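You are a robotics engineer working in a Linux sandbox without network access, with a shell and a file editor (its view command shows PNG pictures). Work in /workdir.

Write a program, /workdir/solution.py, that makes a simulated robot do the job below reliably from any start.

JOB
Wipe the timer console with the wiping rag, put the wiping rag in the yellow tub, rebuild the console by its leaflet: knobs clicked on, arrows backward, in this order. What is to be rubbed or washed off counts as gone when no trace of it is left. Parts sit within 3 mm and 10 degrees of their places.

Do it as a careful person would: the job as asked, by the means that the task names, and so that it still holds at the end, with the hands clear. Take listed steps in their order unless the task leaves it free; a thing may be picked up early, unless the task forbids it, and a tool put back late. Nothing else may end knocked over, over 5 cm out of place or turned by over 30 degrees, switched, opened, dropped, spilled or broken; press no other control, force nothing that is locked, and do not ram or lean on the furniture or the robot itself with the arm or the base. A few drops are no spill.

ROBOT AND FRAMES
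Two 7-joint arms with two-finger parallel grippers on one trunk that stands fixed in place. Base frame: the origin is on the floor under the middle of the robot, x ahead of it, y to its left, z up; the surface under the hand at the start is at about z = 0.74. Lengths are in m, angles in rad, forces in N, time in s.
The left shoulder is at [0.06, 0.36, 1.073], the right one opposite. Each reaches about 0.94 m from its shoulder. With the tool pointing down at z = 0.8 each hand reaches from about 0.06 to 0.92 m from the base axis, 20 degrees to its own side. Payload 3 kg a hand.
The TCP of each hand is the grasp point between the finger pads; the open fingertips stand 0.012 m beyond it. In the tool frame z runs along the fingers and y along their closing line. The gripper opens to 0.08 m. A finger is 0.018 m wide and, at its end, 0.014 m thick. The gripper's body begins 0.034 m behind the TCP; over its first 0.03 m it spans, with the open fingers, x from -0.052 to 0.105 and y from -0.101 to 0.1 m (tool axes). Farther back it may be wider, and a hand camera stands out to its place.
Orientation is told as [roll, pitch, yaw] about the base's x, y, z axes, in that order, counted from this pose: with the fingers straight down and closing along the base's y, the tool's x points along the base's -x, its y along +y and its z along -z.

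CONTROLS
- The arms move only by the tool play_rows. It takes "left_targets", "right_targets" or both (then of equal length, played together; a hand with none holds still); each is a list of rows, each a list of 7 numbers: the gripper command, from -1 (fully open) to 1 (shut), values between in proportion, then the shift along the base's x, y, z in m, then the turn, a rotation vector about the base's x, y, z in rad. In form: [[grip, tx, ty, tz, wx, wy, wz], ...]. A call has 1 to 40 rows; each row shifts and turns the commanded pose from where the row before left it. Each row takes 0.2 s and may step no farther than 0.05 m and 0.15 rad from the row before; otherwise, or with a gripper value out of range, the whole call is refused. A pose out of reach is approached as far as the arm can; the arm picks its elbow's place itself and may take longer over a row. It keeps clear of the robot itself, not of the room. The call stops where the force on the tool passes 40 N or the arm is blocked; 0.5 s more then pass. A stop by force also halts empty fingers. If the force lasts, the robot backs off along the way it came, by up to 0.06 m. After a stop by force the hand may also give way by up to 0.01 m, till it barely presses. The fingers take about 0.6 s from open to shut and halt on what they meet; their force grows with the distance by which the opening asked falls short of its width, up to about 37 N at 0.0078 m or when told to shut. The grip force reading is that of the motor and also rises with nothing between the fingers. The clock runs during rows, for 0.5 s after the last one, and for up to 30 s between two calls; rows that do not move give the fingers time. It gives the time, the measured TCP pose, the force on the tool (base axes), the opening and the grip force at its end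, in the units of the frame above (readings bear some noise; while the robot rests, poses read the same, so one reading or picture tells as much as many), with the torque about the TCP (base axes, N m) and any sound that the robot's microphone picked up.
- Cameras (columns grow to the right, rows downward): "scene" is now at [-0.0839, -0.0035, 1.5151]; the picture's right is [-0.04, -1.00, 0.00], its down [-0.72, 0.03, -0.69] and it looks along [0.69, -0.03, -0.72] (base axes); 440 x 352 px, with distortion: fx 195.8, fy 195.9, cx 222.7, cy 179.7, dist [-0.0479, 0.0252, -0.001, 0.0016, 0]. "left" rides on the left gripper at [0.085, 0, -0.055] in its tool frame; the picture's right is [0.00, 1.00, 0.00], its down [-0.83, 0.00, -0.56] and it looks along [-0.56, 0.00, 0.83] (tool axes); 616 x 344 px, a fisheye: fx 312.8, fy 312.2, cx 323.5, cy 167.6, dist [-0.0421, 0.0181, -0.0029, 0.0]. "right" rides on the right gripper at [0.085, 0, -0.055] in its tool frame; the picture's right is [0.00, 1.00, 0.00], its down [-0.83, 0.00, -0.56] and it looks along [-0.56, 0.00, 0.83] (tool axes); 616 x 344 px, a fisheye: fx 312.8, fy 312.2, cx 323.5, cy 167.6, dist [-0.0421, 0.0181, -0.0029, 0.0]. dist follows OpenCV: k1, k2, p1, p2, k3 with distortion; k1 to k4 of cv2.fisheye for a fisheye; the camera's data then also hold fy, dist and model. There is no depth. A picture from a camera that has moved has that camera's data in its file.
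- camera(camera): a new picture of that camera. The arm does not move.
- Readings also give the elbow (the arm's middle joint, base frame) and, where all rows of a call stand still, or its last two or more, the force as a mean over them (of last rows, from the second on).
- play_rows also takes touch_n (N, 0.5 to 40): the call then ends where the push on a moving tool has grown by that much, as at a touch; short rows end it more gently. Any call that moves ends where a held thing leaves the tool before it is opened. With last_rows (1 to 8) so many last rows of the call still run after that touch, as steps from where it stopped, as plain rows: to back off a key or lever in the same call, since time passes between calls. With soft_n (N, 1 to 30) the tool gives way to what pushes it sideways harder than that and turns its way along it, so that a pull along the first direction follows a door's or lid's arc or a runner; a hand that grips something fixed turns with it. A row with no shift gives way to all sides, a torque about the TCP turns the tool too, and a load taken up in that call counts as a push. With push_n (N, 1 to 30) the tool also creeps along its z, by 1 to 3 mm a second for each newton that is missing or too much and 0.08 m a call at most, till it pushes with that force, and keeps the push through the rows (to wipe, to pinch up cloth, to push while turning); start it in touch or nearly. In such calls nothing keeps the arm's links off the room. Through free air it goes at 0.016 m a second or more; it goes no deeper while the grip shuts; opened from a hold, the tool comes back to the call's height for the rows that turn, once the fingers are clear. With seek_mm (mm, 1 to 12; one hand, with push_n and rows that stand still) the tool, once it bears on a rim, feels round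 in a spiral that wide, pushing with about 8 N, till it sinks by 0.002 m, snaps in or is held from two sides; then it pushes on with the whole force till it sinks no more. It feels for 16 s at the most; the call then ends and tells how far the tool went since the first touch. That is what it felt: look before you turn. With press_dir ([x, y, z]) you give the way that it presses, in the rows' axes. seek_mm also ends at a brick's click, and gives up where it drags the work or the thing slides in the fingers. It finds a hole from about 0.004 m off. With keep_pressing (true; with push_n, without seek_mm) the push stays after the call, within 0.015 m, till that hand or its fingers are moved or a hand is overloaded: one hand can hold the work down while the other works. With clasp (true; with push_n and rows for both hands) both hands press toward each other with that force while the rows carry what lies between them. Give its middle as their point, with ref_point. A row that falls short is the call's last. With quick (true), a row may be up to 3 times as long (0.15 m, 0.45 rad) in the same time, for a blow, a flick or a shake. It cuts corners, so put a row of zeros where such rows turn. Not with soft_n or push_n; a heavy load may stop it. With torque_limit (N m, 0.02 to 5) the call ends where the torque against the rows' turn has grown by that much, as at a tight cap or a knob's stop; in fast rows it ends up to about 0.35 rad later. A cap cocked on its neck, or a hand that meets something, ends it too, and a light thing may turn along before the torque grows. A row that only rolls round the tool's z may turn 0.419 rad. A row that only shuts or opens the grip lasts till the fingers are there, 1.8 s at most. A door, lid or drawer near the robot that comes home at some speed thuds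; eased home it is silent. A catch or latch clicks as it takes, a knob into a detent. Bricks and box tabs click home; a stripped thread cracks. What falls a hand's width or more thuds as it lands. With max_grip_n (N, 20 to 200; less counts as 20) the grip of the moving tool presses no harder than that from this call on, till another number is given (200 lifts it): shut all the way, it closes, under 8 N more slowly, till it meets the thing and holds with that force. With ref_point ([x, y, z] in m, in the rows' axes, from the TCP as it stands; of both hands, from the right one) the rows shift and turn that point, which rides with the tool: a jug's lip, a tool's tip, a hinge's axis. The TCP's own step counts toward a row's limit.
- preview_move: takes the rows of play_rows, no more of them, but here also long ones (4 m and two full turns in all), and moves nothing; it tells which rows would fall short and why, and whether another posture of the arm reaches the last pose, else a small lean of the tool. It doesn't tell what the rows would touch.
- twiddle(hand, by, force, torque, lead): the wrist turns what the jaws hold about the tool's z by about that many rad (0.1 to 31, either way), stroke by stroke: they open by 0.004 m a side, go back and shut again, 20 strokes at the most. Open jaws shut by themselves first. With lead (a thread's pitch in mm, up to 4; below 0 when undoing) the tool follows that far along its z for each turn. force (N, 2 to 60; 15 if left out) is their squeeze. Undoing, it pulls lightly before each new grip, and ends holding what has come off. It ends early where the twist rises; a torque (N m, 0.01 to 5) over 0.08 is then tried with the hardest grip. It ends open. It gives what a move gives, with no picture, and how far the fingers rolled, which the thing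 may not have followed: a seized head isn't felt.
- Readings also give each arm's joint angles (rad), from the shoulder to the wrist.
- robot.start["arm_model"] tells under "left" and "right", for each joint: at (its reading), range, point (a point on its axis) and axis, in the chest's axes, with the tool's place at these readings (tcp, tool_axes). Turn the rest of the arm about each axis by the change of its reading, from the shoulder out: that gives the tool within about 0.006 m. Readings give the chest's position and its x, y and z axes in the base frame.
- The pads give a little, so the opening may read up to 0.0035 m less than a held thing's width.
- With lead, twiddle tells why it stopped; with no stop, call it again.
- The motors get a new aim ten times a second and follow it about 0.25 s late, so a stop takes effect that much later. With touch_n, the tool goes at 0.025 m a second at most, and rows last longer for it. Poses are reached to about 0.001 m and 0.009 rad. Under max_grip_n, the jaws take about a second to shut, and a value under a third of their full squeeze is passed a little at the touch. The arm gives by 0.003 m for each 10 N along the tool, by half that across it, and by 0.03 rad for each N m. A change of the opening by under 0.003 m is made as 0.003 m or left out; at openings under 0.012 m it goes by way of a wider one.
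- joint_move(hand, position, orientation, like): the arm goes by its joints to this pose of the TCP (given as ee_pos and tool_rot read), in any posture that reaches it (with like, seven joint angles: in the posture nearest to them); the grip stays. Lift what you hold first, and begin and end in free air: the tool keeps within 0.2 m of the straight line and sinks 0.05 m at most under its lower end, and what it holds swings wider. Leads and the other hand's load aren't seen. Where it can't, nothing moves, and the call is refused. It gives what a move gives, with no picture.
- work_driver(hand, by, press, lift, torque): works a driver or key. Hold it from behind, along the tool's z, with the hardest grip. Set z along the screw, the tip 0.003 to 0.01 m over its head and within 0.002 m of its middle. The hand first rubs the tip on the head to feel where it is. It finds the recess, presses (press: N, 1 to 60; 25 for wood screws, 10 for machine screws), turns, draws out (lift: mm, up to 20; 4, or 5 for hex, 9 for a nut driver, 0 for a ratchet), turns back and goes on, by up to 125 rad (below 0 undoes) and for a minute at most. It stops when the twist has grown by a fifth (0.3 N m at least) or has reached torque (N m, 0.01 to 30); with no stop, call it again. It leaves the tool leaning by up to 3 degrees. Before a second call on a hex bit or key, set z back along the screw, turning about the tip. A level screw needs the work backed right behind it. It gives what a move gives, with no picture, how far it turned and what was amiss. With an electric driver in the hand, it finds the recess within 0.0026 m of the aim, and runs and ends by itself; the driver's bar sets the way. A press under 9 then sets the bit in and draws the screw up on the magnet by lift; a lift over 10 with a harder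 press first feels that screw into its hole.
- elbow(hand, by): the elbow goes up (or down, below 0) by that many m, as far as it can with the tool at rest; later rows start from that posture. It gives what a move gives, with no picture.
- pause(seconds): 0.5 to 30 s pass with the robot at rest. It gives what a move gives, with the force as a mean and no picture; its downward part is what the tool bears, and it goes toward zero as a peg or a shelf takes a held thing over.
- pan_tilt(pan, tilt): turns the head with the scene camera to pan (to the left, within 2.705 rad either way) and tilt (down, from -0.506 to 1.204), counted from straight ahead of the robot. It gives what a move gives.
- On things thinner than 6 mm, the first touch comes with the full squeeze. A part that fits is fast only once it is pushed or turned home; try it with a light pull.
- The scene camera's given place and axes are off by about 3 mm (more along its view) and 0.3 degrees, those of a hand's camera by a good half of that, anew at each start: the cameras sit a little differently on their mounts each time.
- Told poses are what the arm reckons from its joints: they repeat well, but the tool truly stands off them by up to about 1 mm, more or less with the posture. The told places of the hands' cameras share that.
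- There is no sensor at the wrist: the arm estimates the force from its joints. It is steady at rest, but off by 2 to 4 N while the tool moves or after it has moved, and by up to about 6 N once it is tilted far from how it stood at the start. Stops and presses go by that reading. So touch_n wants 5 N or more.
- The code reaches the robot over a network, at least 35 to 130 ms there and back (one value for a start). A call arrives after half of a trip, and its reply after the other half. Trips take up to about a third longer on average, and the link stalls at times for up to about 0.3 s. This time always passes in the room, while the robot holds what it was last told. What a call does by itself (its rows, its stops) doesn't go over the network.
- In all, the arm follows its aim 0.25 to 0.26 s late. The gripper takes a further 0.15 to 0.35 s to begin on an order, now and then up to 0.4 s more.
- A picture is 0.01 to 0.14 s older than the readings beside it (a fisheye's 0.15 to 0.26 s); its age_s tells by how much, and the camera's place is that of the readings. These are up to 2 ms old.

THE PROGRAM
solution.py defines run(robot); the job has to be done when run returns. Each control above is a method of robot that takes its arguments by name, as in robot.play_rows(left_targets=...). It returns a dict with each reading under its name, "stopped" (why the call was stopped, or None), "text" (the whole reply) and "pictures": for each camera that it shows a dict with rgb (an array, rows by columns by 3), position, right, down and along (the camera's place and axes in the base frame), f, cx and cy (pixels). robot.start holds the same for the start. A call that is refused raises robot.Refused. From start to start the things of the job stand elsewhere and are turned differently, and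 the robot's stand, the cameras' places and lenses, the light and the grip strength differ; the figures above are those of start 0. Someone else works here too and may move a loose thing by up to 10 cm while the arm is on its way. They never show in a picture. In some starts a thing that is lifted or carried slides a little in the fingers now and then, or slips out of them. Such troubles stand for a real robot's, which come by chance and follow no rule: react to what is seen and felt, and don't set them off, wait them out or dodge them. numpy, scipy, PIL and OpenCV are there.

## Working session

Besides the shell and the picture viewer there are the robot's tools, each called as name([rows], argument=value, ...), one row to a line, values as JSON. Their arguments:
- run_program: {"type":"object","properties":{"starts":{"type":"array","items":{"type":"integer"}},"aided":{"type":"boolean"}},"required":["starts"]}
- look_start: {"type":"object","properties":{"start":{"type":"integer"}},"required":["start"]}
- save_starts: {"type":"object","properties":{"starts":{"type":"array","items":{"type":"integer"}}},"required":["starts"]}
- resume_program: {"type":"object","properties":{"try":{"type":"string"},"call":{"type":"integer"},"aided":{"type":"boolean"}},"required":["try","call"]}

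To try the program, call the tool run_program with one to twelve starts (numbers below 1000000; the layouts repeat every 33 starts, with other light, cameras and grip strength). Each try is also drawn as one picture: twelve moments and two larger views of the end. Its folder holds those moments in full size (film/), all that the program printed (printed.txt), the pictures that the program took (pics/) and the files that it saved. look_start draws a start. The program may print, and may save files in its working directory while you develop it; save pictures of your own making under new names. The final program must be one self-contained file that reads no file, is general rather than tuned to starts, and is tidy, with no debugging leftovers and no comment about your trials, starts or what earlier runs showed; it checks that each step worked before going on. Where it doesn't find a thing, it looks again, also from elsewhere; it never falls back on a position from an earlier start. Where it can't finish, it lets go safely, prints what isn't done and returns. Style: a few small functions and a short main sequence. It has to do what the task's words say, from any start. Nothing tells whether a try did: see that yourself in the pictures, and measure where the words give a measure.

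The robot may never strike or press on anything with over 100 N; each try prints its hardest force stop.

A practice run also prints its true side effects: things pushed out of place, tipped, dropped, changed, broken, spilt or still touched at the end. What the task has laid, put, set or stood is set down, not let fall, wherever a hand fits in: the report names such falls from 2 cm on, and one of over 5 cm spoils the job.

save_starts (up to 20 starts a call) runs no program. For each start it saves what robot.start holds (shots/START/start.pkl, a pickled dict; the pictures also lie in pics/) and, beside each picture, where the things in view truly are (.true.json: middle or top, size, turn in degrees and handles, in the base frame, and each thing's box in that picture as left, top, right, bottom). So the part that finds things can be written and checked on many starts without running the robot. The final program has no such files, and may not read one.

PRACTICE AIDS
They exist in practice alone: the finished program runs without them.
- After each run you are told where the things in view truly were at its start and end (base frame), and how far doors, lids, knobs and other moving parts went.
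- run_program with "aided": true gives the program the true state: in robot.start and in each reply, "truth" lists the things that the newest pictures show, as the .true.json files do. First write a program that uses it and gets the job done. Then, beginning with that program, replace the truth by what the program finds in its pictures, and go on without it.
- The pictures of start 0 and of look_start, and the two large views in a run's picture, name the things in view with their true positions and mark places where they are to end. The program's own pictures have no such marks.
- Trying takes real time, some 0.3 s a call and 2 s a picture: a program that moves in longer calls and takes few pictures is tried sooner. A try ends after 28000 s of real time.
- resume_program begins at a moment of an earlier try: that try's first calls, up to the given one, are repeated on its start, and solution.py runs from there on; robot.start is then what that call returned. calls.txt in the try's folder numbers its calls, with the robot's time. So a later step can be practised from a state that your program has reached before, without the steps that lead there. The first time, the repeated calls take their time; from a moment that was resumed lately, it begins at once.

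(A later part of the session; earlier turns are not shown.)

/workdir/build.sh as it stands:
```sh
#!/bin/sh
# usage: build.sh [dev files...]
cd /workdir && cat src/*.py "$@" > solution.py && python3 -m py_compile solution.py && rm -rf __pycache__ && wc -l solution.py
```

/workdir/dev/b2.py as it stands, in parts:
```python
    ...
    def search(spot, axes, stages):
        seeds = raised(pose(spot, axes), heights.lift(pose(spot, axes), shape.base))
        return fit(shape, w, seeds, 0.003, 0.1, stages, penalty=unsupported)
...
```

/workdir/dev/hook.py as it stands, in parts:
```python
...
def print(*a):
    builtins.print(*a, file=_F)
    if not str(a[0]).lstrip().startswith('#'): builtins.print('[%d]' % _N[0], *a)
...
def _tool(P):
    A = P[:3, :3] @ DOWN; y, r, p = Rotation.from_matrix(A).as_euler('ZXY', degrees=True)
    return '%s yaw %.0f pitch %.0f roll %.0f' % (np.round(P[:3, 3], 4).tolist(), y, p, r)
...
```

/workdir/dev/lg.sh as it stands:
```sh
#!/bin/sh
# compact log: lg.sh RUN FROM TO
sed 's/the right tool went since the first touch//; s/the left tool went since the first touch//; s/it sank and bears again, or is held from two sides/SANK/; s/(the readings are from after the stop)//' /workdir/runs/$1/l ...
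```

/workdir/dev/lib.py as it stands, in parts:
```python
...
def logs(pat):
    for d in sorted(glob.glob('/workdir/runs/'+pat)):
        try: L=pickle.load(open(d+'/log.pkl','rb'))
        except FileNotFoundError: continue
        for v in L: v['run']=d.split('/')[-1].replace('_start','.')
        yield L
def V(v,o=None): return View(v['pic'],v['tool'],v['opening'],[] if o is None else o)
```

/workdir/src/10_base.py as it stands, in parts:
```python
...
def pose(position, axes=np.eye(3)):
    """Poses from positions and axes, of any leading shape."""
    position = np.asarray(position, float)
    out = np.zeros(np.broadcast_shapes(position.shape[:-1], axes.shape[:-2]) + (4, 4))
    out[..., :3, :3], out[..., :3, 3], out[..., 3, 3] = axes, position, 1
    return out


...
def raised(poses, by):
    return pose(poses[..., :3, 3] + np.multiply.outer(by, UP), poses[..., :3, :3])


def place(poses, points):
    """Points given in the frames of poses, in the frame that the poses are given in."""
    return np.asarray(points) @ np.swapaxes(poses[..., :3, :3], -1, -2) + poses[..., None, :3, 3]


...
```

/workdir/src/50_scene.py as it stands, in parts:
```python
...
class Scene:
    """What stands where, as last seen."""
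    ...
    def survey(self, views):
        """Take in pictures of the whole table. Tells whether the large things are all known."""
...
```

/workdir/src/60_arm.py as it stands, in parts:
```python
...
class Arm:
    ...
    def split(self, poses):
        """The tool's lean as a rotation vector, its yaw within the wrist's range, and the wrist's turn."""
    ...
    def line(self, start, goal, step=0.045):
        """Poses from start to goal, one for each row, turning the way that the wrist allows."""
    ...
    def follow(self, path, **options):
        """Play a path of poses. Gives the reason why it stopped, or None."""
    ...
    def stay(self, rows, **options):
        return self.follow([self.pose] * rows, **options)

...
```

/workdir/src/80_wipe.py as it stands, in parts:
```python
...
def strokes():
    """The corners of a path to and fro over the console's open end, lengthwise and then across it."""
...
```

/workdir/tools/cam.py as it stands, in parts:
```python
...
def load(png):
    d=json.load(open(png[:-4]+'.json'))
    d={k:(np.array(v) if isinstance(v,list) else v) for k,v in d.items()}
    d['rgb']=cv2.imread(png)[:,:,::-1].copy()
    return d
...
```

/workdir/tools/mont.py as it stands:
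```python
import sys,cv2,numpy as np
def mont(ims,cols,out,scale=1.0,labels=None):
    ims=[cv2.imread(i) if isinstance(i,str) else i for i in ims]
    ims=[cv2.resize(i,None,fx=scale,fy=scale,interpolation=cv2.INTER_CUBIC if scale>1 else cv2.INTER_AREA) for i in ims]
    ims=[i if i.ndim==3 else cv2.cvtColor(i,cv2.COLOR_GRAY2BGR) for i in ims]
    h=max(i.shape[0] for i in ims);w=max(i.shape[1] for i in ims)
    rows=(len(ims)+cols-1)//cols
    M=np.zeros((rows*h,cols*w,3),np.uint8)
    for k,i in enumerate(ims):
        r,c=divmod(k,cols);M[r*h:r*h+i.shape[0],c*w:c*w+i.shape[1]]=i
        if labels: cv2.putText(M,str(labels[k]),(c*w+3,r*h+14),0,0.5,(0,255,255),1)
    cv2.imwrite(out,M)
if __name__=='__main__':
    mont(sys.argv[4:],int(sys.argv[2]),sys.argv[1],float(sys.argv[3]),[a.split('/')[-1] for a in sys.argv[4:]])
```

run_program(starts=[194,184,192,196,175,186,166,173,165,182], aided=true)

```text
start 194: the program ran to its end; ended at 485 s after 273 calls; force stops 0; side effects: none; picture: runs/029_start194/film.png
truly, at the start (base frame, m): wiping rag middle [0.67, 0.422, 0.756], its own corners [[0.74, 0.397, 0.742], [0.743, 0.475, 0.755], [0.601, 0.444, 0.741], [0.694, 0.432, 0.76]], 23% lying open; timer console middle [0.64, -0.2, 0.785], turned -90.0 degrees; rag tub top [0.624, 0.21, 0.744], turned -95.0 degrees; blue dial middle [0.832, -0.08, 0.754], turned -5.0 degrees; green dial middle [0.805, 0.064, 0.756], turned 110.0 degrees; red dial middle [0.772, -0.246, 0.756], turned -24.0 degrees; timer knob middle [0.851, -0.148, 0.756], turned -83.0 degrees; timer knob middle [0.852, -0.445, 0.751], turned 165.0 degrees; timer knob middle [0.788, -0.51, 0.758], turned -76.0 degrees; yellow tub middle [0.624, 0.21, 0.767],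 turned -95.0 degrees; console parts board middle [0.695, -0.2, 0.753], turned -90.0 degrees; console leaflet middle [0.97, -0.2, 0.873], turned -90.0 degrees
truly, at the end (base frame, m): wiping rag middle [0.631, 0.215, 0.766], its own corners [[0.669, 0.163, 0.746], [0.698, 0.232, 0.759], [0.639, 0.244, 0.745], [0.648, 0.213, 0.795]], 18% lying open; timer console middle [0.641, -0.199, 0.785], turned -90.0 degrees; rag tub top [0.624, 0.21, 0.744], turned -95.0 degrees; blue dial middle [0.647, -0.154, 0.796], turned -91.0 degrees; green dial middle [0.646, -0.239, 0.796], turned -90.0 degrees; red dial middle [0.647, -0.324, 0.796], turned -90.0 degrees; timer knob middle [0.647, -0.154, 0.812], turned -90.0 degrees; timer knob middle [0.647, -0.324, 0.812], turned -90.0 degrees; timer knob middle [0.647, -0.239, 0.812], turned -89.0 degrees; door middle [0.2, 0.872, 0.999], turned to 0.0 degrees (shut 0.0, open 100.0)
truly, parts that move: door turns from 0 (shut) to 100 (open) degrees: 0 at the start, 0 to 0 on the way, 0 at the end
[273] Done.
[273] calls 273 pictures 48 lowest elbow 1.0739 cpu 48

start 184: the program ran to its end; ended at 331 s after 190 calls; force stops 0; side effects: none; picture: runs/029_start184/film.png
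truly, at the start (base frame, m): wiping rag middle [0.62, 0.522, 0.756], its own corners [[0.69, 0.497, 0.742], [0.693, 0.575, 0.755], [0.551, 0.544, 0.741], [0.644, 0.532, 0.76]], 23% lying open; timer console middle [0.59, -0.1, 0.785], turned -90.0 degrees; rag tub top [0.608, 0.318, 0.744], turned -89.0 degrees; blue dial middle [0.756, 0.041, 0.756], turned -3.0 degrees; green dial middle [0.727, 0.166, 0.756], turned 88.0 degrees; red dial middle [0.747, -0.132, 0.756], turned -73.0 degrees; timer knob middle [0.754, -0.021, 0.763], turned 175.0 degrees; timer knob middle [0.714, -0.264, 0.763], turned 50.0 degrees; timer knob middle [0.796, -0.361, 0.751], turned -140.0 degrees; yellow tub middle [0.608, 0.318, 0.767], turned -89.0 degrees; console parts board middle [0.645, -0.1, 0.753], turned -90.0 degrees; console leaflet middle [0.925, -0.092, 0.873], turned -91.0 degrees; yellow t-shirt middle [0.826, 0.356, 0.775], its own corners (two of the hem, then the upper outer ends) [[0.921, 0.37, 0.742], [0.835, 0.39, 0.742], [0.749, 0.423, 0.741], [0.865, 0.269, 0.741]], the middle of its top edge [0.74, 0.306, 0.749], 22% lying open; teal t-shirt middle [0.739, -0.508, 0.769], its own corners (two of the hem, then the upper outer ends) [[0.794, -0.492, 0.741], [0.781, -0.555, 0.741], [0.747, -0.608, 0.742], [0.694, -0.492, 0.741]], the middle of its top edge [0.744, -0.562, 0.767], 21% lying open
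truly, at the end (base frame, m): wiping rag middle [0.607, 0.324, 0.761], its own corners [[0.675, 0.295, 0.745], [0.676, 0.35, 0.763], [0.6, 0.343, 0.745], [0.625, 0.319, 0.757]], 19% lying open; timer console middle [0.59, -0.1, 0.785], turned -90.0 degrees; rag tub top [0.608, 0.318, 0.744], turned -89.0 degrees; blue dial middle [0.597, -0.055, 0.796], turned -90.0 degrees; green dial middle [0.597, -0.139, 0.796], turned -95.0 degrees; red dial middle [0.597, -0.225, 0.796], turned -89.0 degrees; timer knob middle [0.596, -0.14, 0.812], turned -90.0 degrees; timer knob middle [0.597, -0.225, 0.812], turned -90.0 degrees; timer knob middle [0.596, -0.055, 0.812], turned -90.0 degrees
[190] Done.
[190] calls 190 pictures 40 lowest elbow 1.121 cpu 26

start 192: the program ran to its end; ended at 481 s after 281 calls; force stops 2, the hardest at 40 N; side effects: none; picture: runs/029_start192/film.png
truly, at the start (base frame, m): wiping rag middle [0.72, 0.422, 0.756], its own corners [[0.79, 0.397, 0.742], [0.793, 0.475, 0.755], [0.651, 0.444, 0.741], [0.744, 0.432, 0.76]], 23% lying open; timer console middle [0.69, -0.2, 0.785], turned -90.0 degrees; rag tub top [0.685, 0.216, 0.744], turned -90.0 degrees; blue dial middle [0.823, -0.05, 0.756], turned -55.0 degrees; green dial middle [0.869, 0.065, 0.756], turned 21.0 degrees; red dial middle [0.822, -0.23, 0.756], turned 171.0 degrees; timer knob middle [0.828, -0.159, 0.763], turned 156.0 degrees; timer knob middle [0.798, -0.349, 0.763], turned -43.0 degrees; timer knob middle [0.832, -0.497, 0.763], turned 11.0 degrees; yellow tub middle [0.685, 0.216, 0.767], turned -90.0 degrees; console parts board middle [0.745, -0.2, 0.753], turned -90.0 degrees; yellow t-shirt middle [0.926, 0.256, 0.775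], its own corners (two of the hem, then the upper outer ends) [[1.021, 0.27, 0.742], [0.935, 0.29, 0.742], [0.849, 0.323, 0.741], [0.965, 0.169, 0.741]], the middle of its top edge [0.84, 0.206, 0.749], 22% lying open
truly, at the end (base frame, m): wiping rag middle [0.684, 0.217, 0.761], its own corners [[0.75, 0.194, 0.745], [0.746, 0.254, 0.759], [0.696, 0.232, 0.749], [0.701, 0.22, 0.783]], 21% lying open; timer console middle [0.691, -0.2, 0.785], turned -90.0 degrees; blue dial middle [0.697, -0.155, 0.796], turned -91.0 degrees; green dial middle [0.697, -0.24, 0.796], turned -90.0 degrees; red dial middle [0.697, -0.325, 0.796], turned -94.0 degrees; timer knob middle [0.697, -0.155, 0.812], turned -90.0 degrees; timer knob middle [0.697, -0.24, 0.812], turned -90.0 degrees; timer knob middle [0.697, -0.325, 0.812], turned -90.0 degrees; door middle [0.25, 0.872, 0.999], turned to 0.0 degrees (shut 0.0, open 100.0)
truly, parts that move: door turns from 0 (shut) to 100 (open) degrees: 0 at the start, 0 to 0 on the way, 0 at the end
[197] mount: the knob slipped out of the hand
[226] mount: the knob slipped out of the hand
[281] Done.
[281] calls 281 pictures 58 lowest elbow 1.051 cpu 38

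start 196: the program ran to its end; ended at 392 s after 220 calls; force stops 0; side effects: none; picture: runs/029_start196/film.png
truly, at the start (base frame, m): wiping rag middle [0.72, 0.372, 0.756], its own corners [[0.79, 0.347, 0.742], [0.793, 0.425, 0.755], [0.651, 0.394, 0.741], [0.744, 0.382, 0.76]], 23% lying open; timer console middle [0.69, -0.25, 0.785], turned -90.0 degrees; rag tub top [0.686, 0.165, 0.744], turned -83.0 degrees; blue dial middle [0.832, -0.156, 0.756], turned 95.0 degrees; green dial middle [0.862, 0.007, 0.756], turned -65.0 degrees; red dial middle [0.863, -0.365, 0.756], turned -28.0 degrees; timer knob middle [0.893, -0.224, 0.751], turned 84.0 degrees; timer knob middle [0.831, -0.46, 0.763], turned 47.0 degrees; timer knob middle [0.753, -0.545, 0.763], turned 140.0 degrees; yellow tub middle [0.686, 0.165, 0.767], turned -83.0 degrees; console parts board middle [0.745, -0.25, 0.753], turned -90.0 degrees; yellow t-shirt middle [0.926, 0.206, 0.775], its own corners (two of the hem, then the upper outer ends) [[1.021, 0.22, 0.742], [0.935, 0.24, 0.742], [0.849, 0.273, 0.741], [0.965, 0.119, 0.741]], the middle of its top edge [0.84, 0.156, 0.749], 22% lying open
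truly, at the end (base frame, m): wiping rag middle [0.688, 0.169, 0.762], its own corners [[0.743, 0.142, 0.745], [0.741, 0.202, 0.763], [0.698, 0.205, 0.745], [0.712, 0.163, 0.756]], 20% lying open; timer console middle [0.691, -0.249, 0.785], turned -90.0 degrees; rag tub top [0.686, 0.165, 0.744], turned -83.0 degrees; blue dial middle [0.697, -0.204, 0.796], turned -90.0 degrees; green dial middle [0.697, -0.288, 0.796], turned -91.0 degrees; red dial middle [0.697, -0.374, 0.796], turned -90.0 degrees; timer knob middle [0.697, -0.289, 0.812], turned -91.0 degrees; timer knob middle [0.697, -0.374, 0.812], turned -90.0 degrees; timer knob middle [0.697, -0.204, 0.812], turned -90.0 degrees; door middle [0.25, 0.822, 0.999], turned to 0.0 degrees (shut 0.0, open 100.0)
truly, parts that move: door turns from 0 (shut) to 100 (open) degrees: 0 at the start, 0 to 0 on the way, 0 at the end
[220] Done.
[220] calls 220 pictures 43 lowest elbow 1.0479 cpu 29

start 175: the program ran to its end; ended at 602 s after 314 calls; force stops 2, the hardest at 40 N; side effects: none; picture: runs/029_start175/film.png
truly, at the start (base frame, m): wiping rag middle [0.72, 0.372, 0.756], its own corners [[0.79, 0.347, 0.742], [0.793, 0.425, 0.755], [0.651, 0.394, 0.741], [0.744, 0.382, 0.76]], 23% lying open; timer console middle [0.69, -0.25, 0.785], turned -90.0 degrees; rag tub top [0.705, 0.176, 0.744], turned -79.0 degrees; blue dial middle [0.86, -0.11, 0.756], turned -88.0 degrees; green dial middle [0.873, 0.052, 0.754], turned -153.0 degrees; red dial middle [0.825, -0.283, 0.756], turned -66.0 degrees; timer knob middle [0.793, -0.187, 0.763], turned 83.0 degrees; timer knob middle [0.842, -0.425, 0.763], turned 177.0 degrees; timer knob middle [0.793, -0.488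, 0.763], turned 20.0 degrees; yellow tub middle [0.705, 0.176, 0.767], turned -79.0 degrees; console parts board middle [0.745, -0.25, 0.753], turned -90.0 degrees
truly, at the end (base frame, m): wiping rag middle [0.72, 0.185, 0.763], its own corners [[0.713, 0.225, 0.745], [0.661, 0.218, 0.757], [0.695, 0.166, 0.745], [0.703, 0.218, 0.759]], 19% lying open; timer console middle [0.691, -0.25, 0.785], turned -90.0 degrees; rag tub top [0.705, 0.176, 0.744], turned -79.0 degrees; blue dial middle [0.697, -0.204, 0.796], turned -91.0 degrees; green dial middle [0.697, -0.289, 0.796], turned -91.0 degrees; red dial middle [0.698, -0.375, 0.796], turned -90.0 degrees; timer knob middle [0.697, -0.205, 0.812], turned -90.0 degrees; timer knob middle [0.697, -0.29, 0.812], turned -90.0 degrees; timer knob middle [0.697, -0.375, 0.812], turned -90.0 degrees; door middle [0.25, 0.822, 0.999], turned to 0.0 degrees (shut 0.0, open 100.0)
truly, parts that move: door turns from 0 (shut) to 100 (open) degrees: 0 at the start, 0 to 0 on the way, 0 at the end
[33] wipe: dust is left on the console
[171] mount: the right hand did not get to its place
[277] mount: the jaws missed the knob
[314] Done.
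[314] calls 314 pictures 63 lowest elbow 1.0479 cpu 43

start 186: the program ran to its end; ended at 492 s after 268 calls; force stops 1, the hardest at 40 N; side effects: none; picture: runs/029_start186/film.png
truly, at the start (base frame, m): wiping rag middle [0.62, 0.522, 0.756], its own corners [[0.69, 0.497, 0.742], [0.693, 0.575, 0.755], [0.551, 0.544, 0.741], [0.644, 0.532, 0.76]], 23% lying open; timer console middle [0.497, -0.083, 0.784], turned 124.0 degrees; rag tub top [0.589, 0.325, 0.744], turned -74.0 degrees; blue dial middle [0.78, 0.057, 0.755], turned 11.0 degrees; green dial middle [0.782, 0.203, 0.753], turned -144.0 degrees; red dial middle [0.726, -0.143, 0.756], turned -173.0 degrees; timer knob middle [0.752, -0.057, 0.763], turned 54.0 degrees; timer knob middle [0.74, -0.275, 0.763], turned -10.0 degrees; timer knob middle [0.79, -0.33, 0.757], turned -48.0 degrees; yellow tub middle [0.589, 0.325, 0.767], turned -74.0 degrees; console parts board middle [0.645, -0.1, 0.753], turned -90.0 degrees; teal t-shirt middle [0.739, -0.508, 0.769], its own corners (two of the hem, then the upper outer ends) [[0.794, -0.492, 0.741], [0.781, -0.555, 0.741], [0.747, -0.608, 0.742], [0.694, -0.492, 0.741]], the middle of its top edge [0.744, -0.562, 0.767], 21% lying open; yellow t-shirt middle [0.826, 0.356, 0.775], its own corners (two of the hem, then the upper outer ends) [[0.921, 0.37, 0.742], [0.835, 0.39, 0.742], [0.749, 0.423, 0.741], [0.865, 0.269, 0.741]], the middle of its top edge [0.74, 0.306, 0.749], 22% lying open
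truly, at the end (base frame, m): wiping rag middle [0.598, 0.303, 0.765], its own corners [[0.62, 0.309, 0.747], [0.662, 0.33, 0.746], [0.602, 0.315, 0.747], [0.626, 0.289, 0.792]], 17% lying open; timer console middle [0.373, -0.062, 0.773], turned 111.0 degrees; rag tub top [0.589, 0.325, 0.744], turned -74.0 degrees; blue dial middle [0.385, -0.105, 0.784], turned 109.0 degrees; green dial middle [0.353, -0.027, 0.784], turned 109.0 degrees; red dial middle [0.322, 0.053, 0.784], turned 111.0 degrees; timer knob middle [0.384, -0.106, 0.8], turned 111.0 degrees; timer knob middle [0.322, 0.053, 0.8], turned 111.0 degrees; timer knob middle [0.353, -0.027, 0.8], turned 111.0 degrees
[34] wipe: the console is not where it was
[62] wipe: something is in the way over the rag
[268] Done.
[268] calls 268 pictures 56 lowest elbow 1.1071 cpu 38

start 166: the program ran to its end; ended at 475 s after 240 calls; force stops 0; side effects: none; picture: runs/029_start166/film.png
truly, at the start (base frame, m): wiping rag middle [0.62, 0.422, 0.756], its own corners [[0.69, 0.397, 0.742], [0.693, 0.475, 0.755], [0.551, 0.444, 0.741], [0.644, 0.432, 0.76]], 23% lying open; timer console middle [0.59, -0.2, 0.785], turned -90.0 degrees; rag tub top [0.601, 0.211, 0.744], turned -94.0 degrees; blue dial middle [0.751, -0.033, 0.756], turned -167.0 degrees; green dial middle [0.757, 0.109, 0.754], turned 71.0 degrees; red dial middle [0.707, -0.154, 0.756], turned -91.0 degrees; timer knob middle [0.765, -0.126, 0.763], turned -93.0 degrees; timer knob middle [0.774, -0.373, 0.763], turned 171.0 degrees; timer knob middle [0.773, -0.463, 0.763], turned -92.0 degrees; yellow tub middle [0.601, 0.211, 0.767], turned -94.0 degrees; console parts board middle [0.645, -0.2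, 0.753], turned -90.0 degrees; yellow t-shirt middle [0.826, 0.256, 0.775], its own corners (two of the hem, then the upper outer ends) [[0.921, 0.27, 0.742], [0.835, 0.29, 0.742], [0.749, 0.323, 0.741], [0.865, 0.169, 0.741]], the middle of its top edge [0.74, 0.206, 0.749], 22% lying open
truly, at the end (base frame, m): wiping rag middle [0.582, 0.197, 0.764], its own corners [[0.626, 0.129, 0.765], [0.664, 0.21, 0.754], [0.525, 0.238, 0.745], [0.615, 0.219, 0.767]], 21% lying open; timer console middle [0.591, -0.2, 0.785], turned -90.0 degrees; rag tub top [0.601, 0.211, 0.744], turned -94.0 degrees; blue dial middle [0.597, -0.155, 0.796], turned -91.0 degrees; green dial middle [0.597, -0.24, 0.796], turned -89.0 degrees; red dial middle [0.597, -0.325, 0.796], turned -90.0 degrees; timer knob middle [0.597, -0.155, 0.812], turned -90.0 degrees; timer knob middle [0.597, -0.24, 0.812], turned -90.0 degrees; timer knob middle [0.597, -0.325, 0.812], turned -90.0 degrees; door middle [0.15, 0.872, 0.999], turned to 0.0 degrees (shut 0.0, open 100.0)
truly, parts that move: door turns from 0 (shut) to 100 (open) degrees: 0 at the start, 0 to 0 on the way, 0 at the end
[240] Done.
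[240] calls 240 pictures 47 lowest elbow 1.1237 cpu 29

start 173: the program ran to its end; ended at 410 s after 230 calls; force stops 0; side effects: none; picture: runs/029_start173/film.png
truly, at the start (base frame, m): wiping rag middle [0.62, 0.422, 0.756], its own corners [[0.69, 0.397, 0.742], [0.693, 0.475, 0.755], [0.551, 0.444, 0.741], [0.644, 0.432, 0.76]], 23% lying open; timer console middle [0.59, -0.2, 0.785], turned -90.0 degrees; rag tub top [0.598, 0.222, 0.744], turned -95.0 degrees; blue dial middle [0.779, -0.049, 0.755], turned 98.0 degrees; green dial middle [0.774, 0.089, 0.756], turned -75.0 degrees; red dial middle [0.763, -0.293, 0.756], turned 48.0 degrees; timer knob middle [0.765, -0.121, 0.763], turned 90.0 degrees; timer knob middle [0.787, -0.406, 0.758], turned -55.0 degrees; timer knob middle [0.657, -0.491, 0.763], turned 127.0 degrees; yellow tub middle [0.598, 0.222, 0.767], turned -95.0 degrees; console parts board middle [0.645, -0.2, 0.753], turned -90.0 degrees; yellow t-shirt middle [0.826, 0.256, 0.775], its own corners (two of the hem, then the upper outer ends) [[0.921, 0.27, 0.742], [0.835, 0.29, 0.742], [0.749, 0.323, 0.741], [0.865, 0.169, 0.741]], the middle of its top edge [0.74, 0.206, 0.749], 22% lying open; console leaflet middle [0.92, -0.2, 0.873], turned -90.0 degrees
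truly, at the end (base frame, m): wiping rag middle [0.584, 0.203, 0.763], its own corners [[0.657, 0.16, 0.748], [0.672, 0.237, 0.758], [0.538, 0.218, 0.745], [0.59, 0.247, 0.758]], 22% lying open; timer console middle [0.591, -0.199, 0.785], turned -90.0 degrees; rag tub top [0.598, 0.222, 0.744], turned -95.0 degrees; blue dial middle [0.596, -0.154, 0.796], turned -90.0 degrees; green dial middle [0.597, -0.239, 0.796], turned -89.0 degrees; red dial middle [0.597, -0.325, 0.796], turned -90.0 degrees; timer knob middle [0.597, -0.324, 0.812], turned -90.0 degrees; timer knob middle [0.597, -0.239, 0.812], turned -90.0 degrees; timer knob middle [0.597, -0.154, 0.812], turned -90.0 degrees; door middle [0.15, 0.872, 0.999], turned to 0.0 degrees (shut 0.0, open 100.0)
truly, parts that move: door turns from 0 (shut) to 100 (open) degrees: 0 at the start, 0 to 0 on the way, 0 at the end
[230] Done.
[230] calls 230 pictures 44 lowest elbow 1.0612 cpu 27

start 165: the program ran to its end; ended at 421 s after 239 calls; force stops 0; side effects: none; picture: runs/029_start165/film.png
truly, at the start (base frame, m): wiping rag middle [0.62, 0.322, 0.756], its own corners [[0.69, 0.297, 0.742], [0.693, 0.375, 0.755], [0.551, 0.344, 0.741], [0.644, 0.331, 0.76]], 23% lying open; timer console middle [0.59, -0.3, 0.785], turned -90.0 degrees; rag tub top [0.599, 0.133, 0.744], turned -97.0 degrees; blue dial middle [0.639, -0.019, 0.756], turned 10.0 degrees; green dial middle [0.701, -0.161, 0.756], turned 26.0 degrees; red dial middle [0.747, -0.299, 0.756], turned 89.0 degrees; timer knob middle [0.808, -0.209, 0.751], turned -178.0 degrees; timer knob middle [0.786, -0.428, 0.758], turned 9.0 degrees; timer knob middle [0.686, -0.55, 0.763], turned 41.0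 degrees; yellow tub middle [0.599, 0.133, 0.767], turned -97.0 degrees; console parts board middle [0.645, -0.3, 0.753], turned -90.0 degrees; yellow t-shirt middle [0.826, 0.156, 0.775], its own corners (two of the hem, then the upper outer ends) [[0.922, 0.17, 0.742], [0.835, 0.19, 0.742], [0.75, 0.223, 0.741], [0.865, 0.069, 0.741]], the middle of its top edge [0.74, 0.106, 0.749], 22% lying open; console leaflet middle [0.926, -0.295, 0.873], turned -92.0 degrees
truly, at the end (base frame, m): wiping rag middle [0.591, 0.139, 0.76], its own corners [[0.641, 0.124, 0.747], [0.635, 0.19, 0.758], [0.603, 0.18, 0.745], [0.608, 0.146, 0.756]], 20% lying open; timer console middle [0.591, -0.3, 0.785], turned -90.0 degrees; rag tub top [0.599, 0.133, 0.744], turned -97.0 degrees; blue dial middle [0.597, -0.256, 0.796], turned -90.0 degrees; green dial middle [0.597, -0.341, 0.796], turned -89.0 degrees; red dial middle [0.597, -0.426, 0.796], turned -90.0 degrees; timer knob middle [0.597, -0.34, 0.812], turned -90.0 degrees; timer knob middle [0.597, -0.425, 0.812], turned -90.0 degrees; timer knob middle [0.597, -0.255, 0.812], turned -90.0 degrees; door middle [0.151, 0.772, 0.999], turned to 0.0 degrees (shut 0.0, open 100.0)
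truly, parts that move: door turns from 0 (shut) to 100 (open) degrees: 0 at the start, 0 to 0 on the way, 0 at the end
[239] Done.
[239] calls 239 pictures 44 lowest elbow 1.087 cpu 42

start 182: the program ran to its end; ended at 417 s after 231 calls; force stops 0; side effects: none; picture: runs/029_start182/film.png
truly, at the start (base frame, m): wiping rag middle [0.62, 0.422, 0.756], its own corners [[0.69, 0.397, 0.742], [0.693, 0.475, 0.755], [0.551, 0.444, 0.741], [0.644, 0.432, 0.76]], 23% lying open; timer console middle [0.52, -0.186, 0.785], turned 114.0 degrees; rag tub top [0.597, 0.228, 0.744], turned -81.0 degrees; blue dial middle [0.731, -0.067, 0.756], turned 2.0 degrees; green dial middle [0.768, 0.093, 0.756], turned 131.0 degrees; red dial middle [0.755, -0.208, 0.756], turned -21.0 degrees; timer knob middle [0.703, -0.126, 0.763], turned 175.0 degrees; timer knob middle [0.747, -0.293, 0.763], turned -8.0 degrees; timer knob middle [0.786, -0.446, 0.758], turned -28.0 degrees; yellow tub middle [0.597, 0.228, 0.767], turned -81.0 degrees; yellow t-shirt middle [0.826, 0.256, 0.775], its own corners (two of the hem, then the upper outer ends) [[0.921, 0.27, 0.742], [0.835, 0.29, 0.742], [0.749, 0.323, 0.741], [0.865, 0.169, 0.741]], the middle of its top edge [0.74, 0.206, 0.749], 22% lying open; console parts board middle [0.645, -0.2, 0.753], turned -90.0 degrees
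truly, at the end (base frame, m): wiping rag middle [0.599, 0.24, 0.767], its own corners [[0.596, 0.183, 0.745], [0.641, 0.217, 0.753], [0.635, 0.225, 0.747], [0.604, 0.225, 0.758]], 17% lying open; timer console middle [0.524, -0.186, 0.785], turned 113.0 degrees; rag tub top [0.597, 0.228, 0.744], turned -81.0 degrees; blue dial middle [0.537, -0.231, 0.796], turned 113.0 degrees; green dial middle [0.503, -0.152, 0.796], turned 113.0 degrees; red dial middle [0.47, -0.074, 0.796], turned 114.0 degrees; timer knob middle [0.503, -0.152, 0.812], turned 113.0 degrees; timer knob middle [0.469, -0.074, 0.812], turned 114.0 degrees; timer knob middle [0.536, -0.23, 0.812], turned 113.0 degrees; door middle [0.15, 0.872, 0.999], turned to 0.0 degrees (shut 0.0, open 100.0)
truly, parts that move: door turns from 0 (shut) to 100 (open) degrees: 0 at the start, 0 to 0 on the way, 0 at the end
[231] Done.
[231] calls 231 pictures 46 lowest elbow 1.1041 cpu 30
```

```bash
cd /workdir && python3 dev/sum.py '029_*'; dev/lg.sh 029_start186 1 110 190
```

```text
#12 tub [0.179, 0.236, 0.163, 0.031, 0.148] [0.589 0.323]
#12 survey True [0.496, -0.084, 0.791] yaw 124 tilt 4 | err [-1.3, -1.4, 0.3] yaw 0 truetilt 4 {'red': [[0.72, -0.15]], 'green': [[0.78, 0.2]], 'blue': [[0.78, 0.06]], 'knob': [[0.74, -0.28]
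 #20 t34 l {'touch_n': 6} [0.631, 0.5001, 0.7562] F [-0.4, 0.7, 1.2] w 0.08 TOUCH
#21 GRIP left rag [0.6317, 0.5002, 0.7576] yaw -60 pitch -0 roll 0 w 0.007 slant 180
 #25 t49 l {'touch_n': 6} [0.5797, -0.2092, 0.8103] F [-0.9, -0.1, -1.0] w 0.0067 TOUCH
 #26 t58 l {'push_n': 6} [0.5959, -0.1891, 0.8089] F [-2.1, 0.3, 4.4] w 0.0067 
 #27 t66 l {'push_n': 6} [0.5564, -0.2182, 0.81] F [0.2, -4.1, 6.2] w 0.0067 
 #28 t75 l {'push_n': 6} [0.5603, -0.2451, 0.7744] F [-2.0, -2.3, 5.3] w 0.0067 
 #29 t83 l {'push_n': 6} [0.5191, -0.1812, 0.7687] F [-2.3, -1.8, 5.6] w 0.0067 
 #30 t85 l {'push_n': 6} [0.5831, -0.1382, 0.7691] F [-2.4, -2.7, 3.6] w 0.0067 
wipe: the console is not where it was
 #39 t105 l {'touch_n': 6} [0.4008, -0.2787, 0.7989] F [-0.3, 0.1, 2.1] w 0.0064 TOUCH
#44 clings False [([0.4, -0.265, 0.792], 0.829)]
#55 tub [0.178, 0.201, 0.153, 0.0, 0.143] [0.589 0.323]
#55 survey True [0.496, -0.084, 0.791] yaw 124 tilt 4 | err [123.7, -23.4, 11.0] yaw 13 truetilt 0 {'red': [[0.73, -0.15]], 'green': [[0.78, 0.2]], 'blue': [[0.79, 0.05]], 'knob': [[0.74, -0
 #62 t143 l {'touch_n': 6} [0.411, -0.2712, 0.7916] F [0.1, 0.7, -0.3] w 0.08 the force on the tool passed its limit at 40 N 
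wipe: something is in the way over the rag
#73 tub [0.163, 0.238, 0.209, 0.036, 0.126] [0.589 0.323]
#73 survey True [0.372, -0.063, 0.777] yaw 111 tilt 0 | err [-0.1, -1.9, -3.0] yaw -0 truetilt 0 {'red': [[0.73, -0.15]], 'green': [[0.78, 0.2]], 'blue': [[0.78, 0.06]], 'knob': [[0.74, -0.2
 #83 t178 l {'touch_n': 6} [0.4102, -0.2409, 0.7923] F [0.6, 0.2, -0.2] w 0.08 TOUCH
#84 GRIP left rag [0.4101, -0.2408, 0.7923] yaw -105 pitch 0 roll -0 w 0.0061 slant 180
 #88 t189 l {'touch_n': 6} [0.4254, -0.2042, 0.795] F [0.2, 0.1, 1.0] w 0.0061 TOUCH
 #89 t197 l {'push_n': 6} [0.4451, -0.1897, 0.7947] F [-0.5, 2.7, 6.7] w 0.0061 
 #90 t206 l {'push_n': 6} [0.3999, -0.208, 0.7946] F [-0.4, -1.8, 5.5] w 0.0061 
 #91 t214 l {'push_n': 6} [0.399, -0.2358, 0.7946] F [-1.0, 0.9, 6.3] w 0.0061 
 #92 t223 l {'push_n': 6} [0.372, -0.1643, 0.7946] F [-1.7, -0.3, 6.4] w 0.0061 
 #93 t225 l {'push_n': 6} [0.4456, -0.137, 0.7948] F [-2.1, -1.2, 6.8] w 0.0061 
#97 console [0.381] [0.373, -0.063, 0.777] yaw 111 tilt 0 | err [1.1, -2.2, -3.0] yaw -0 truetilt 0
#97 dusty 0
#97 tub [] None
#101 sight_tub [0.097] [0.589 0.324] [[0.589, 0.325, 0.767]]
 #105 t245 l {'touch_n': 6} [0.5893, 0.324, 0.7786] F [-0.5, -0.1, 0.1] w 0.0052 
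#110 clings False [([0.598, 0.303, 0.765], 0.802)]
Done.
calls 268 pictures 56 lowest elbow 1.1071 cpu 38Traceback (most recent call last):
  File "/workdir/dev/sum.py", line 21, in <module>
    m=np.array(eval(l.split('moved ')[1].split(']')[0]+']')); q=eval(l.split()[3])[0]
                                                                ~~~~^^^^^^^^^^^^^^
  File "<string>", line 1
    [0.133,
    ^
SyntaxError: '[' was never closed
```

View /workdir/runs/029_start186/film.png

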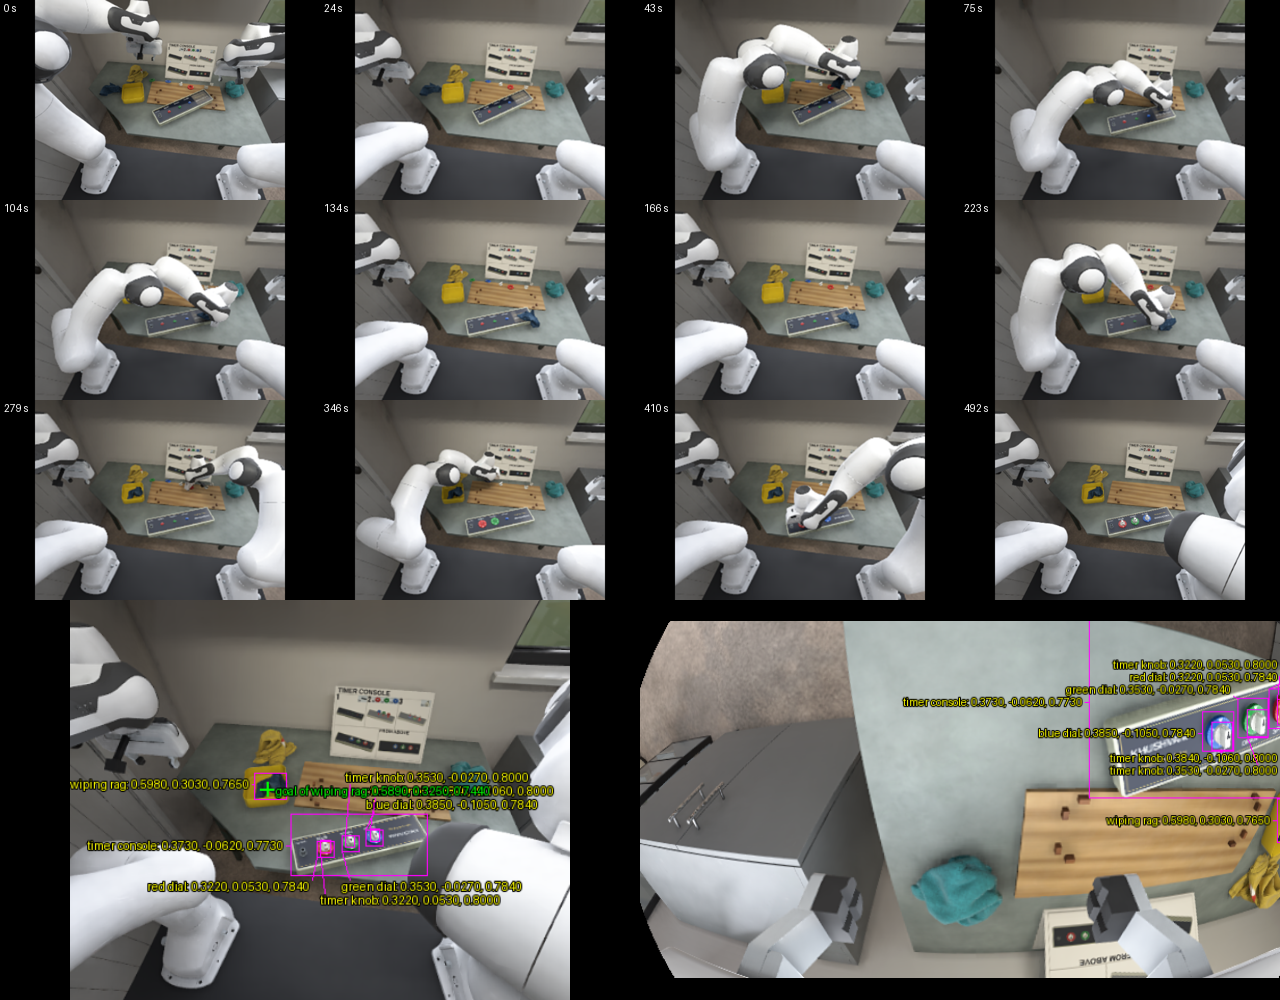

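```bash
cd /workdir && sed -i "s/q=eval(l.split()\[3\])\[0\]/q=max(eval('['+l.split('[')[1].split(']')[0]+']'))/" dev/sum.py && python3 dev/sum.py '029_*' && python3 - <<'EOF'
import glob,re
for d in sorted(glob.glob('/workdir/runs/0[12][0-9]_*')):
    if int(d.split('/')[-1][:3]) not in (15,16,17,23,26,29): continue
    try: T=open(d+'/log.txt').read().splitlines()
    except: continue
    o=[];g=None;c=None
    for i,l in enumerate(T):
        if 'survey True' in l and c is None: c=re.search(r'True (\[.*?\]) yaw (\S+)',l).groups()
        if 'GRIP' in l and 'rag' in l: g=l.split()[2][0]+' w'+l.split(' w ')[1].split()[0]
        if 'sight_tub' in l or 'GRIP' in l and 'rag' not in l: break
        if "'push_n': 6" in l:
            p=eval(re.search(r'\} (\[.*?\])',l).group(1))
            if "'push_n': 6" not in T[i-1]: o.append(f'| {g} h{(p[2]-.804)*1000:.0f}')
            if 'limit' in l: o.append('STOP(%.3f,%.3f)'%(p[0],p[1]))
    print(d.split('/')[-1],'L%d'%(int(d.split('start')[-1])%33),c and (c[0],c[1]),*o)
EOF
```

```text
029_start165 L0 #21 ragl0.0073 d0 tub[0.067] clingF #94 seek[0,0,-8] #135 setdown 1 #175 setdown 87 #195 setdown 52
029_start166 L1 #20 ragl0.0049 d6 d0 tub[0.059] clingT clingF #79 slid5(q0.129) #143 seek[-2,-1,0] #168 slid10(q0.063) #174 seek?[0,1,-2] #181 seek?[1,1,0] #188 seek?[0,1,0] #196 setdown 2
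029_start173 L8 #20 ragl0.0076 d7 d0 tub[0.056] clingT clingF #127 setdown 1 #187 setdown 0
029_start175 L10 #21 ragl0.0077 #27 STOP40 #33 STOP40 !!wipe: dust is left on the console clingF #60 ragr0.0061 d0 tub[-0.018] clingF #137 setdown 2 !!mount: the right hand did not get to its place #206 setdown 0 !!mount: the jaws missed the knob
029_start182 L17 #21 ragl0.008 clingF #39 ragr0.0073 d4 d14 d13 tub[0.139] clingF #149 locerr19 #210 setdown 2 #223 slid5(q0.092)
029_start184 L19 #20 ragl0.0069 d6 d0 tub[0.064] clingF #103 none
029_start186 L21 #21 ragl0.007 !!wipe: the console is not where it was clingF #62 STOP40 !!wipe: something is in the way over the rag #84 ragl0.0061 d0 tub[0.097] clingF #157 slid6(q0.061) #181 setdown 2 #262 seek[3,-1,-8]
029_start192 L27 #21 ragl0.0079 d0 tub[0.072] clingF #98 setdown 0 #152 slid7(q0.083) #195 STOP40 !!mount: the knob slipped out of the hand #224 STOP40 !!mount: the knob slipped out of the hand #259 setdown 1
029_start194 L29 #20 ragl0.0082 d0 tub[0.069] clingF #95 setdown 0 #134 setdown 2 #194 setdown 1 #233 setdown 67 #251 setdown 12
029_start196 L31 #21 ragl0.0088 d0 tub[0.061] clingF #96 setdown 0 #120 none #153 slid5(q0.071) #178 setdown 0
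015_start33 L0 ('[0.589, -0.302, 0.792]', '-90')
015_start50 L17 ('[0.52, -0.187, 0.792]', '114')
015_start62 L29 ('[0.641, -0.201, 0.792]', '-90')
015_start65 L32 ('[0.591, -0.2, 0.792]', '-90')
016_start83 L17 ('[0.521, -0.185, 0.792]', '114') | r w0.0045 h4
016_start87 L21 ('[0.495, -0.085, 0.787]', '124') | l w0.0079 h7
016_start91 L25 ('[0.687, -0.3, 0.792]', '-90') | r w0.0083 h3
016_start99 L0 ('[0.589, -0.299, 0.792]', '-90') | l w0.007 h5
017_start100 L1 ('[0.591, -0.199, 0.792]', '-90') | l w0.0078 h4
017_start101 L2 ('[0.639, -0.253, 0.792]', '-90') | l w0.0065 h4
017_start102 L3 ('[0.643, -0.151, 0.792]', '-90') | l w0.0074 h3
017_start103 L4 ('[0.59, -0.3, 0.792]', '-90') | l w0.0084 h5
017_start106 L7 ('[0.638, -0.151, 0.792]', '-90') | l w0.0084 h5
017_start107 L8 ('[0.587, -0.199, 0.792]', '-90') | l w0.0083 h5
017_start108 L9 ('[0.638, -0.15, 0.792]', '-90') | l w0.0078 h4
017_start109 L10 ('[0.689, -0.252, 0.792]', '-90') | l w0.009 h6 STOP(0.649,-0.055) | r w0.0075 h0 STOP(0.689,-0.102) | r w0.007 h4
023_start104 L5 ('[0.59, -0.2, 0.792]', '-90') | l w0.0076 h4
023_start105 L6 ('[0.591, -0.202, 0.792]', '-90') | l w0.0063 h4
023_start106 L7 ('[0.638, -0.151, 0.792]', '-90') | l w0.0068 h4
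023_start107 L8 ('[0.586, -0.198, 0.792]', '-90') | l w0.0068 h4
023_start110 L11 ('[0.589, -0.25, 0.792]', '-90') | l w0.0065 h4
023_start111 L12 ('[0.587, -0.302, 0.792]', '-90') | l w0.0082 h5
023_start112 L13 ('[0.589, -0.301, 0.792]', '-90') | l w0.008 h5
023_start113 L14 ('[0.641, -0.252, 0.792]', '-90') | l w0.0067 h4
023_start128 L29 ('[0.638, -0.199, 0.792]', '-90') | l w0.009 h4
023_start131 L32 ('[0.589, -0.201, 0.792]', '-90') | l w0.007 h4
026_start114 L15 ('[0.59, -0.301, 0.792]', '-90') | l w0.008 h4
026_start115 L16 ('[0.639, -0.252, 0.792]', '-90') | l w0.0081 h4
026_start117 L18 ('[0.589, -0.301, 0.792]', '-90') | l w0.0078 h5
026_start118 L19 ('[0.589, -0.101, 0.792]', '-90') | l w0.0083 h4
026_start119 L20 ('[0.59, -0.199, 0.792]', '-90') | l w0.0067 h4
026_start121 L22 ('[0.639, -0.202, 0.792]', '-90') | l w0.0076 h5
026_start122 L23 ('[0.638, -0.203, 0.792]', '-90') | l w0.0065 h4
026_start123 L24 ('[0.59, -0.201, 0.792]', '-90') | l w0.0078 h5
026_start125 L26 ('[0.639, -0.199, 0.792]', '-90') | l w0.007 h6
026_start126 L27 ('[0.692, -0.201, 0.792]', '-90') | l w0.007 h6
026_start129 L30 ('[0.643, -0.25, 0.792]', '-90') | l w0.0069 h4
026_start130 L31 ('[0.687, -0.25, 0.792]', '-90') | l w0.0079 h6 STOP(0.647,-0.065) | l w0.0079 h6 STOP(0.647,-0.089) | l w0.0079 h6 STOP(0.679,-0.056) | l w0.0079 h6 STOP(0.647,-0.054) | r w0.007 h2
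029_start165 L0 ('[0.589, -0.304, 0.792]', '-90') | l w0.0073 h5
029_start166 L1 ('[0.588, -0.201, 0.792]', '-90') | l w0.0049 h4
029_start173 L8 ('[0.591, -0.203, 0.792]', '-90') | l w0.0076 h3
029_start175 L10 ('[0.689, -0.25, 0.792]', '-90') | l w0.0077 h5 STOP(0.682,-0.068) | l w0.0077 h5 STOP(0.681,-0.053) | r w0.0061 h3
029_start182 L17 ('[0.522, -0.187, 0.792]', '114') | r w0.0073 h3
029_start184 L19 ('[0.589, -0.102, 0.792]', '-90') | l w0.0069 h6
029_start186 L21 ('[0.496, -0.084, 0.791]', '124') | l w0.007 h5 | l w0.0061 h-9
029_start192 L27 ('[0.689, -0.202, 0.792]', '-90') | l w0.0079 h6
029_start194 L29 ('[0.642, -0.202, 0.792]', '-90') | l w0.0082 h5
029_start196 L31 ('[0.691, -0.249, 0.792]', '-90') | l w0.0088 h5
```

```bash
cd /workdir && cat > dev/t_rub.py <<'EOF'

def _con(robot):
    r = robot.camera(camera='scene'); t = [t for t in r['truth'] if t['name'] == 'timer console'][0]
    return t['centre'], t['yaw'], t['tilt']
def _main(robot):
    arm = Arm(robot, 'left'); arm.opening = 0.0; arm.holds = 'rag'
    C = pickle.load(open('/workdir/dev/c186.pkl', 'rb')) if False else np.array(_C)
    corners = place(C, strokes()); start = arm.pose
    ends = [start, *pose(corners - corners.mean(0) + start[:3, 3], start[:3, :3])]
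    print('start', _tool(start), _con(robot))
    arm.stay(4, push_n=6, press_dir=[0, 0, -1])
    for number, (a, b) in enumerate(zip(ends, ends[1:])):
        dz = arm.pose[2, 3] - a[2, 3]
        s = arm.follow([raised(p, dz) for p in arm.line(a, b, 0.012 if number > 1 else 0.007)], push_n=6, press_dir=[0, 0, -1])
        print(number, np.round(np.linalg.inv(C) @ arm.pose[:, 3], 3)[:3], arm.reading['left_force'], _con(robot), s or '')
        if arm.pose[2, 3] < b[2, 3] - 0.01: break
EOF
python3 - <<'EOF'
import sys; sys.path.insert(0,'/workdir/dev')
from lib import *
L=next(logs('029_start186')); S=Scene(); S.survey([V(v) for v in L[:5]])
open('/workdir/dev/t_rub.py','a').write('_C = %s\n'%np.round(S.console,5).tolist()); print(S.console)
EOF
sed -i "s/C = pickle.load.*else np.array(_C)/C = np.array(_C)/" dev/t_rub.py; ./build.sh dev/hook.py dev/t_rub.py
```

```text
[[-0.55868408 -0.82624095 -0.07209717  0.49557583]
 [ 0.82847618 -0.56002071 -0.00200297 -0.08437346]
 [-0.03872097 -0.06084981  0.9973956   0.79106622]
 [ 0.          0.          0.          1.        ]]
1440 solution.py
```

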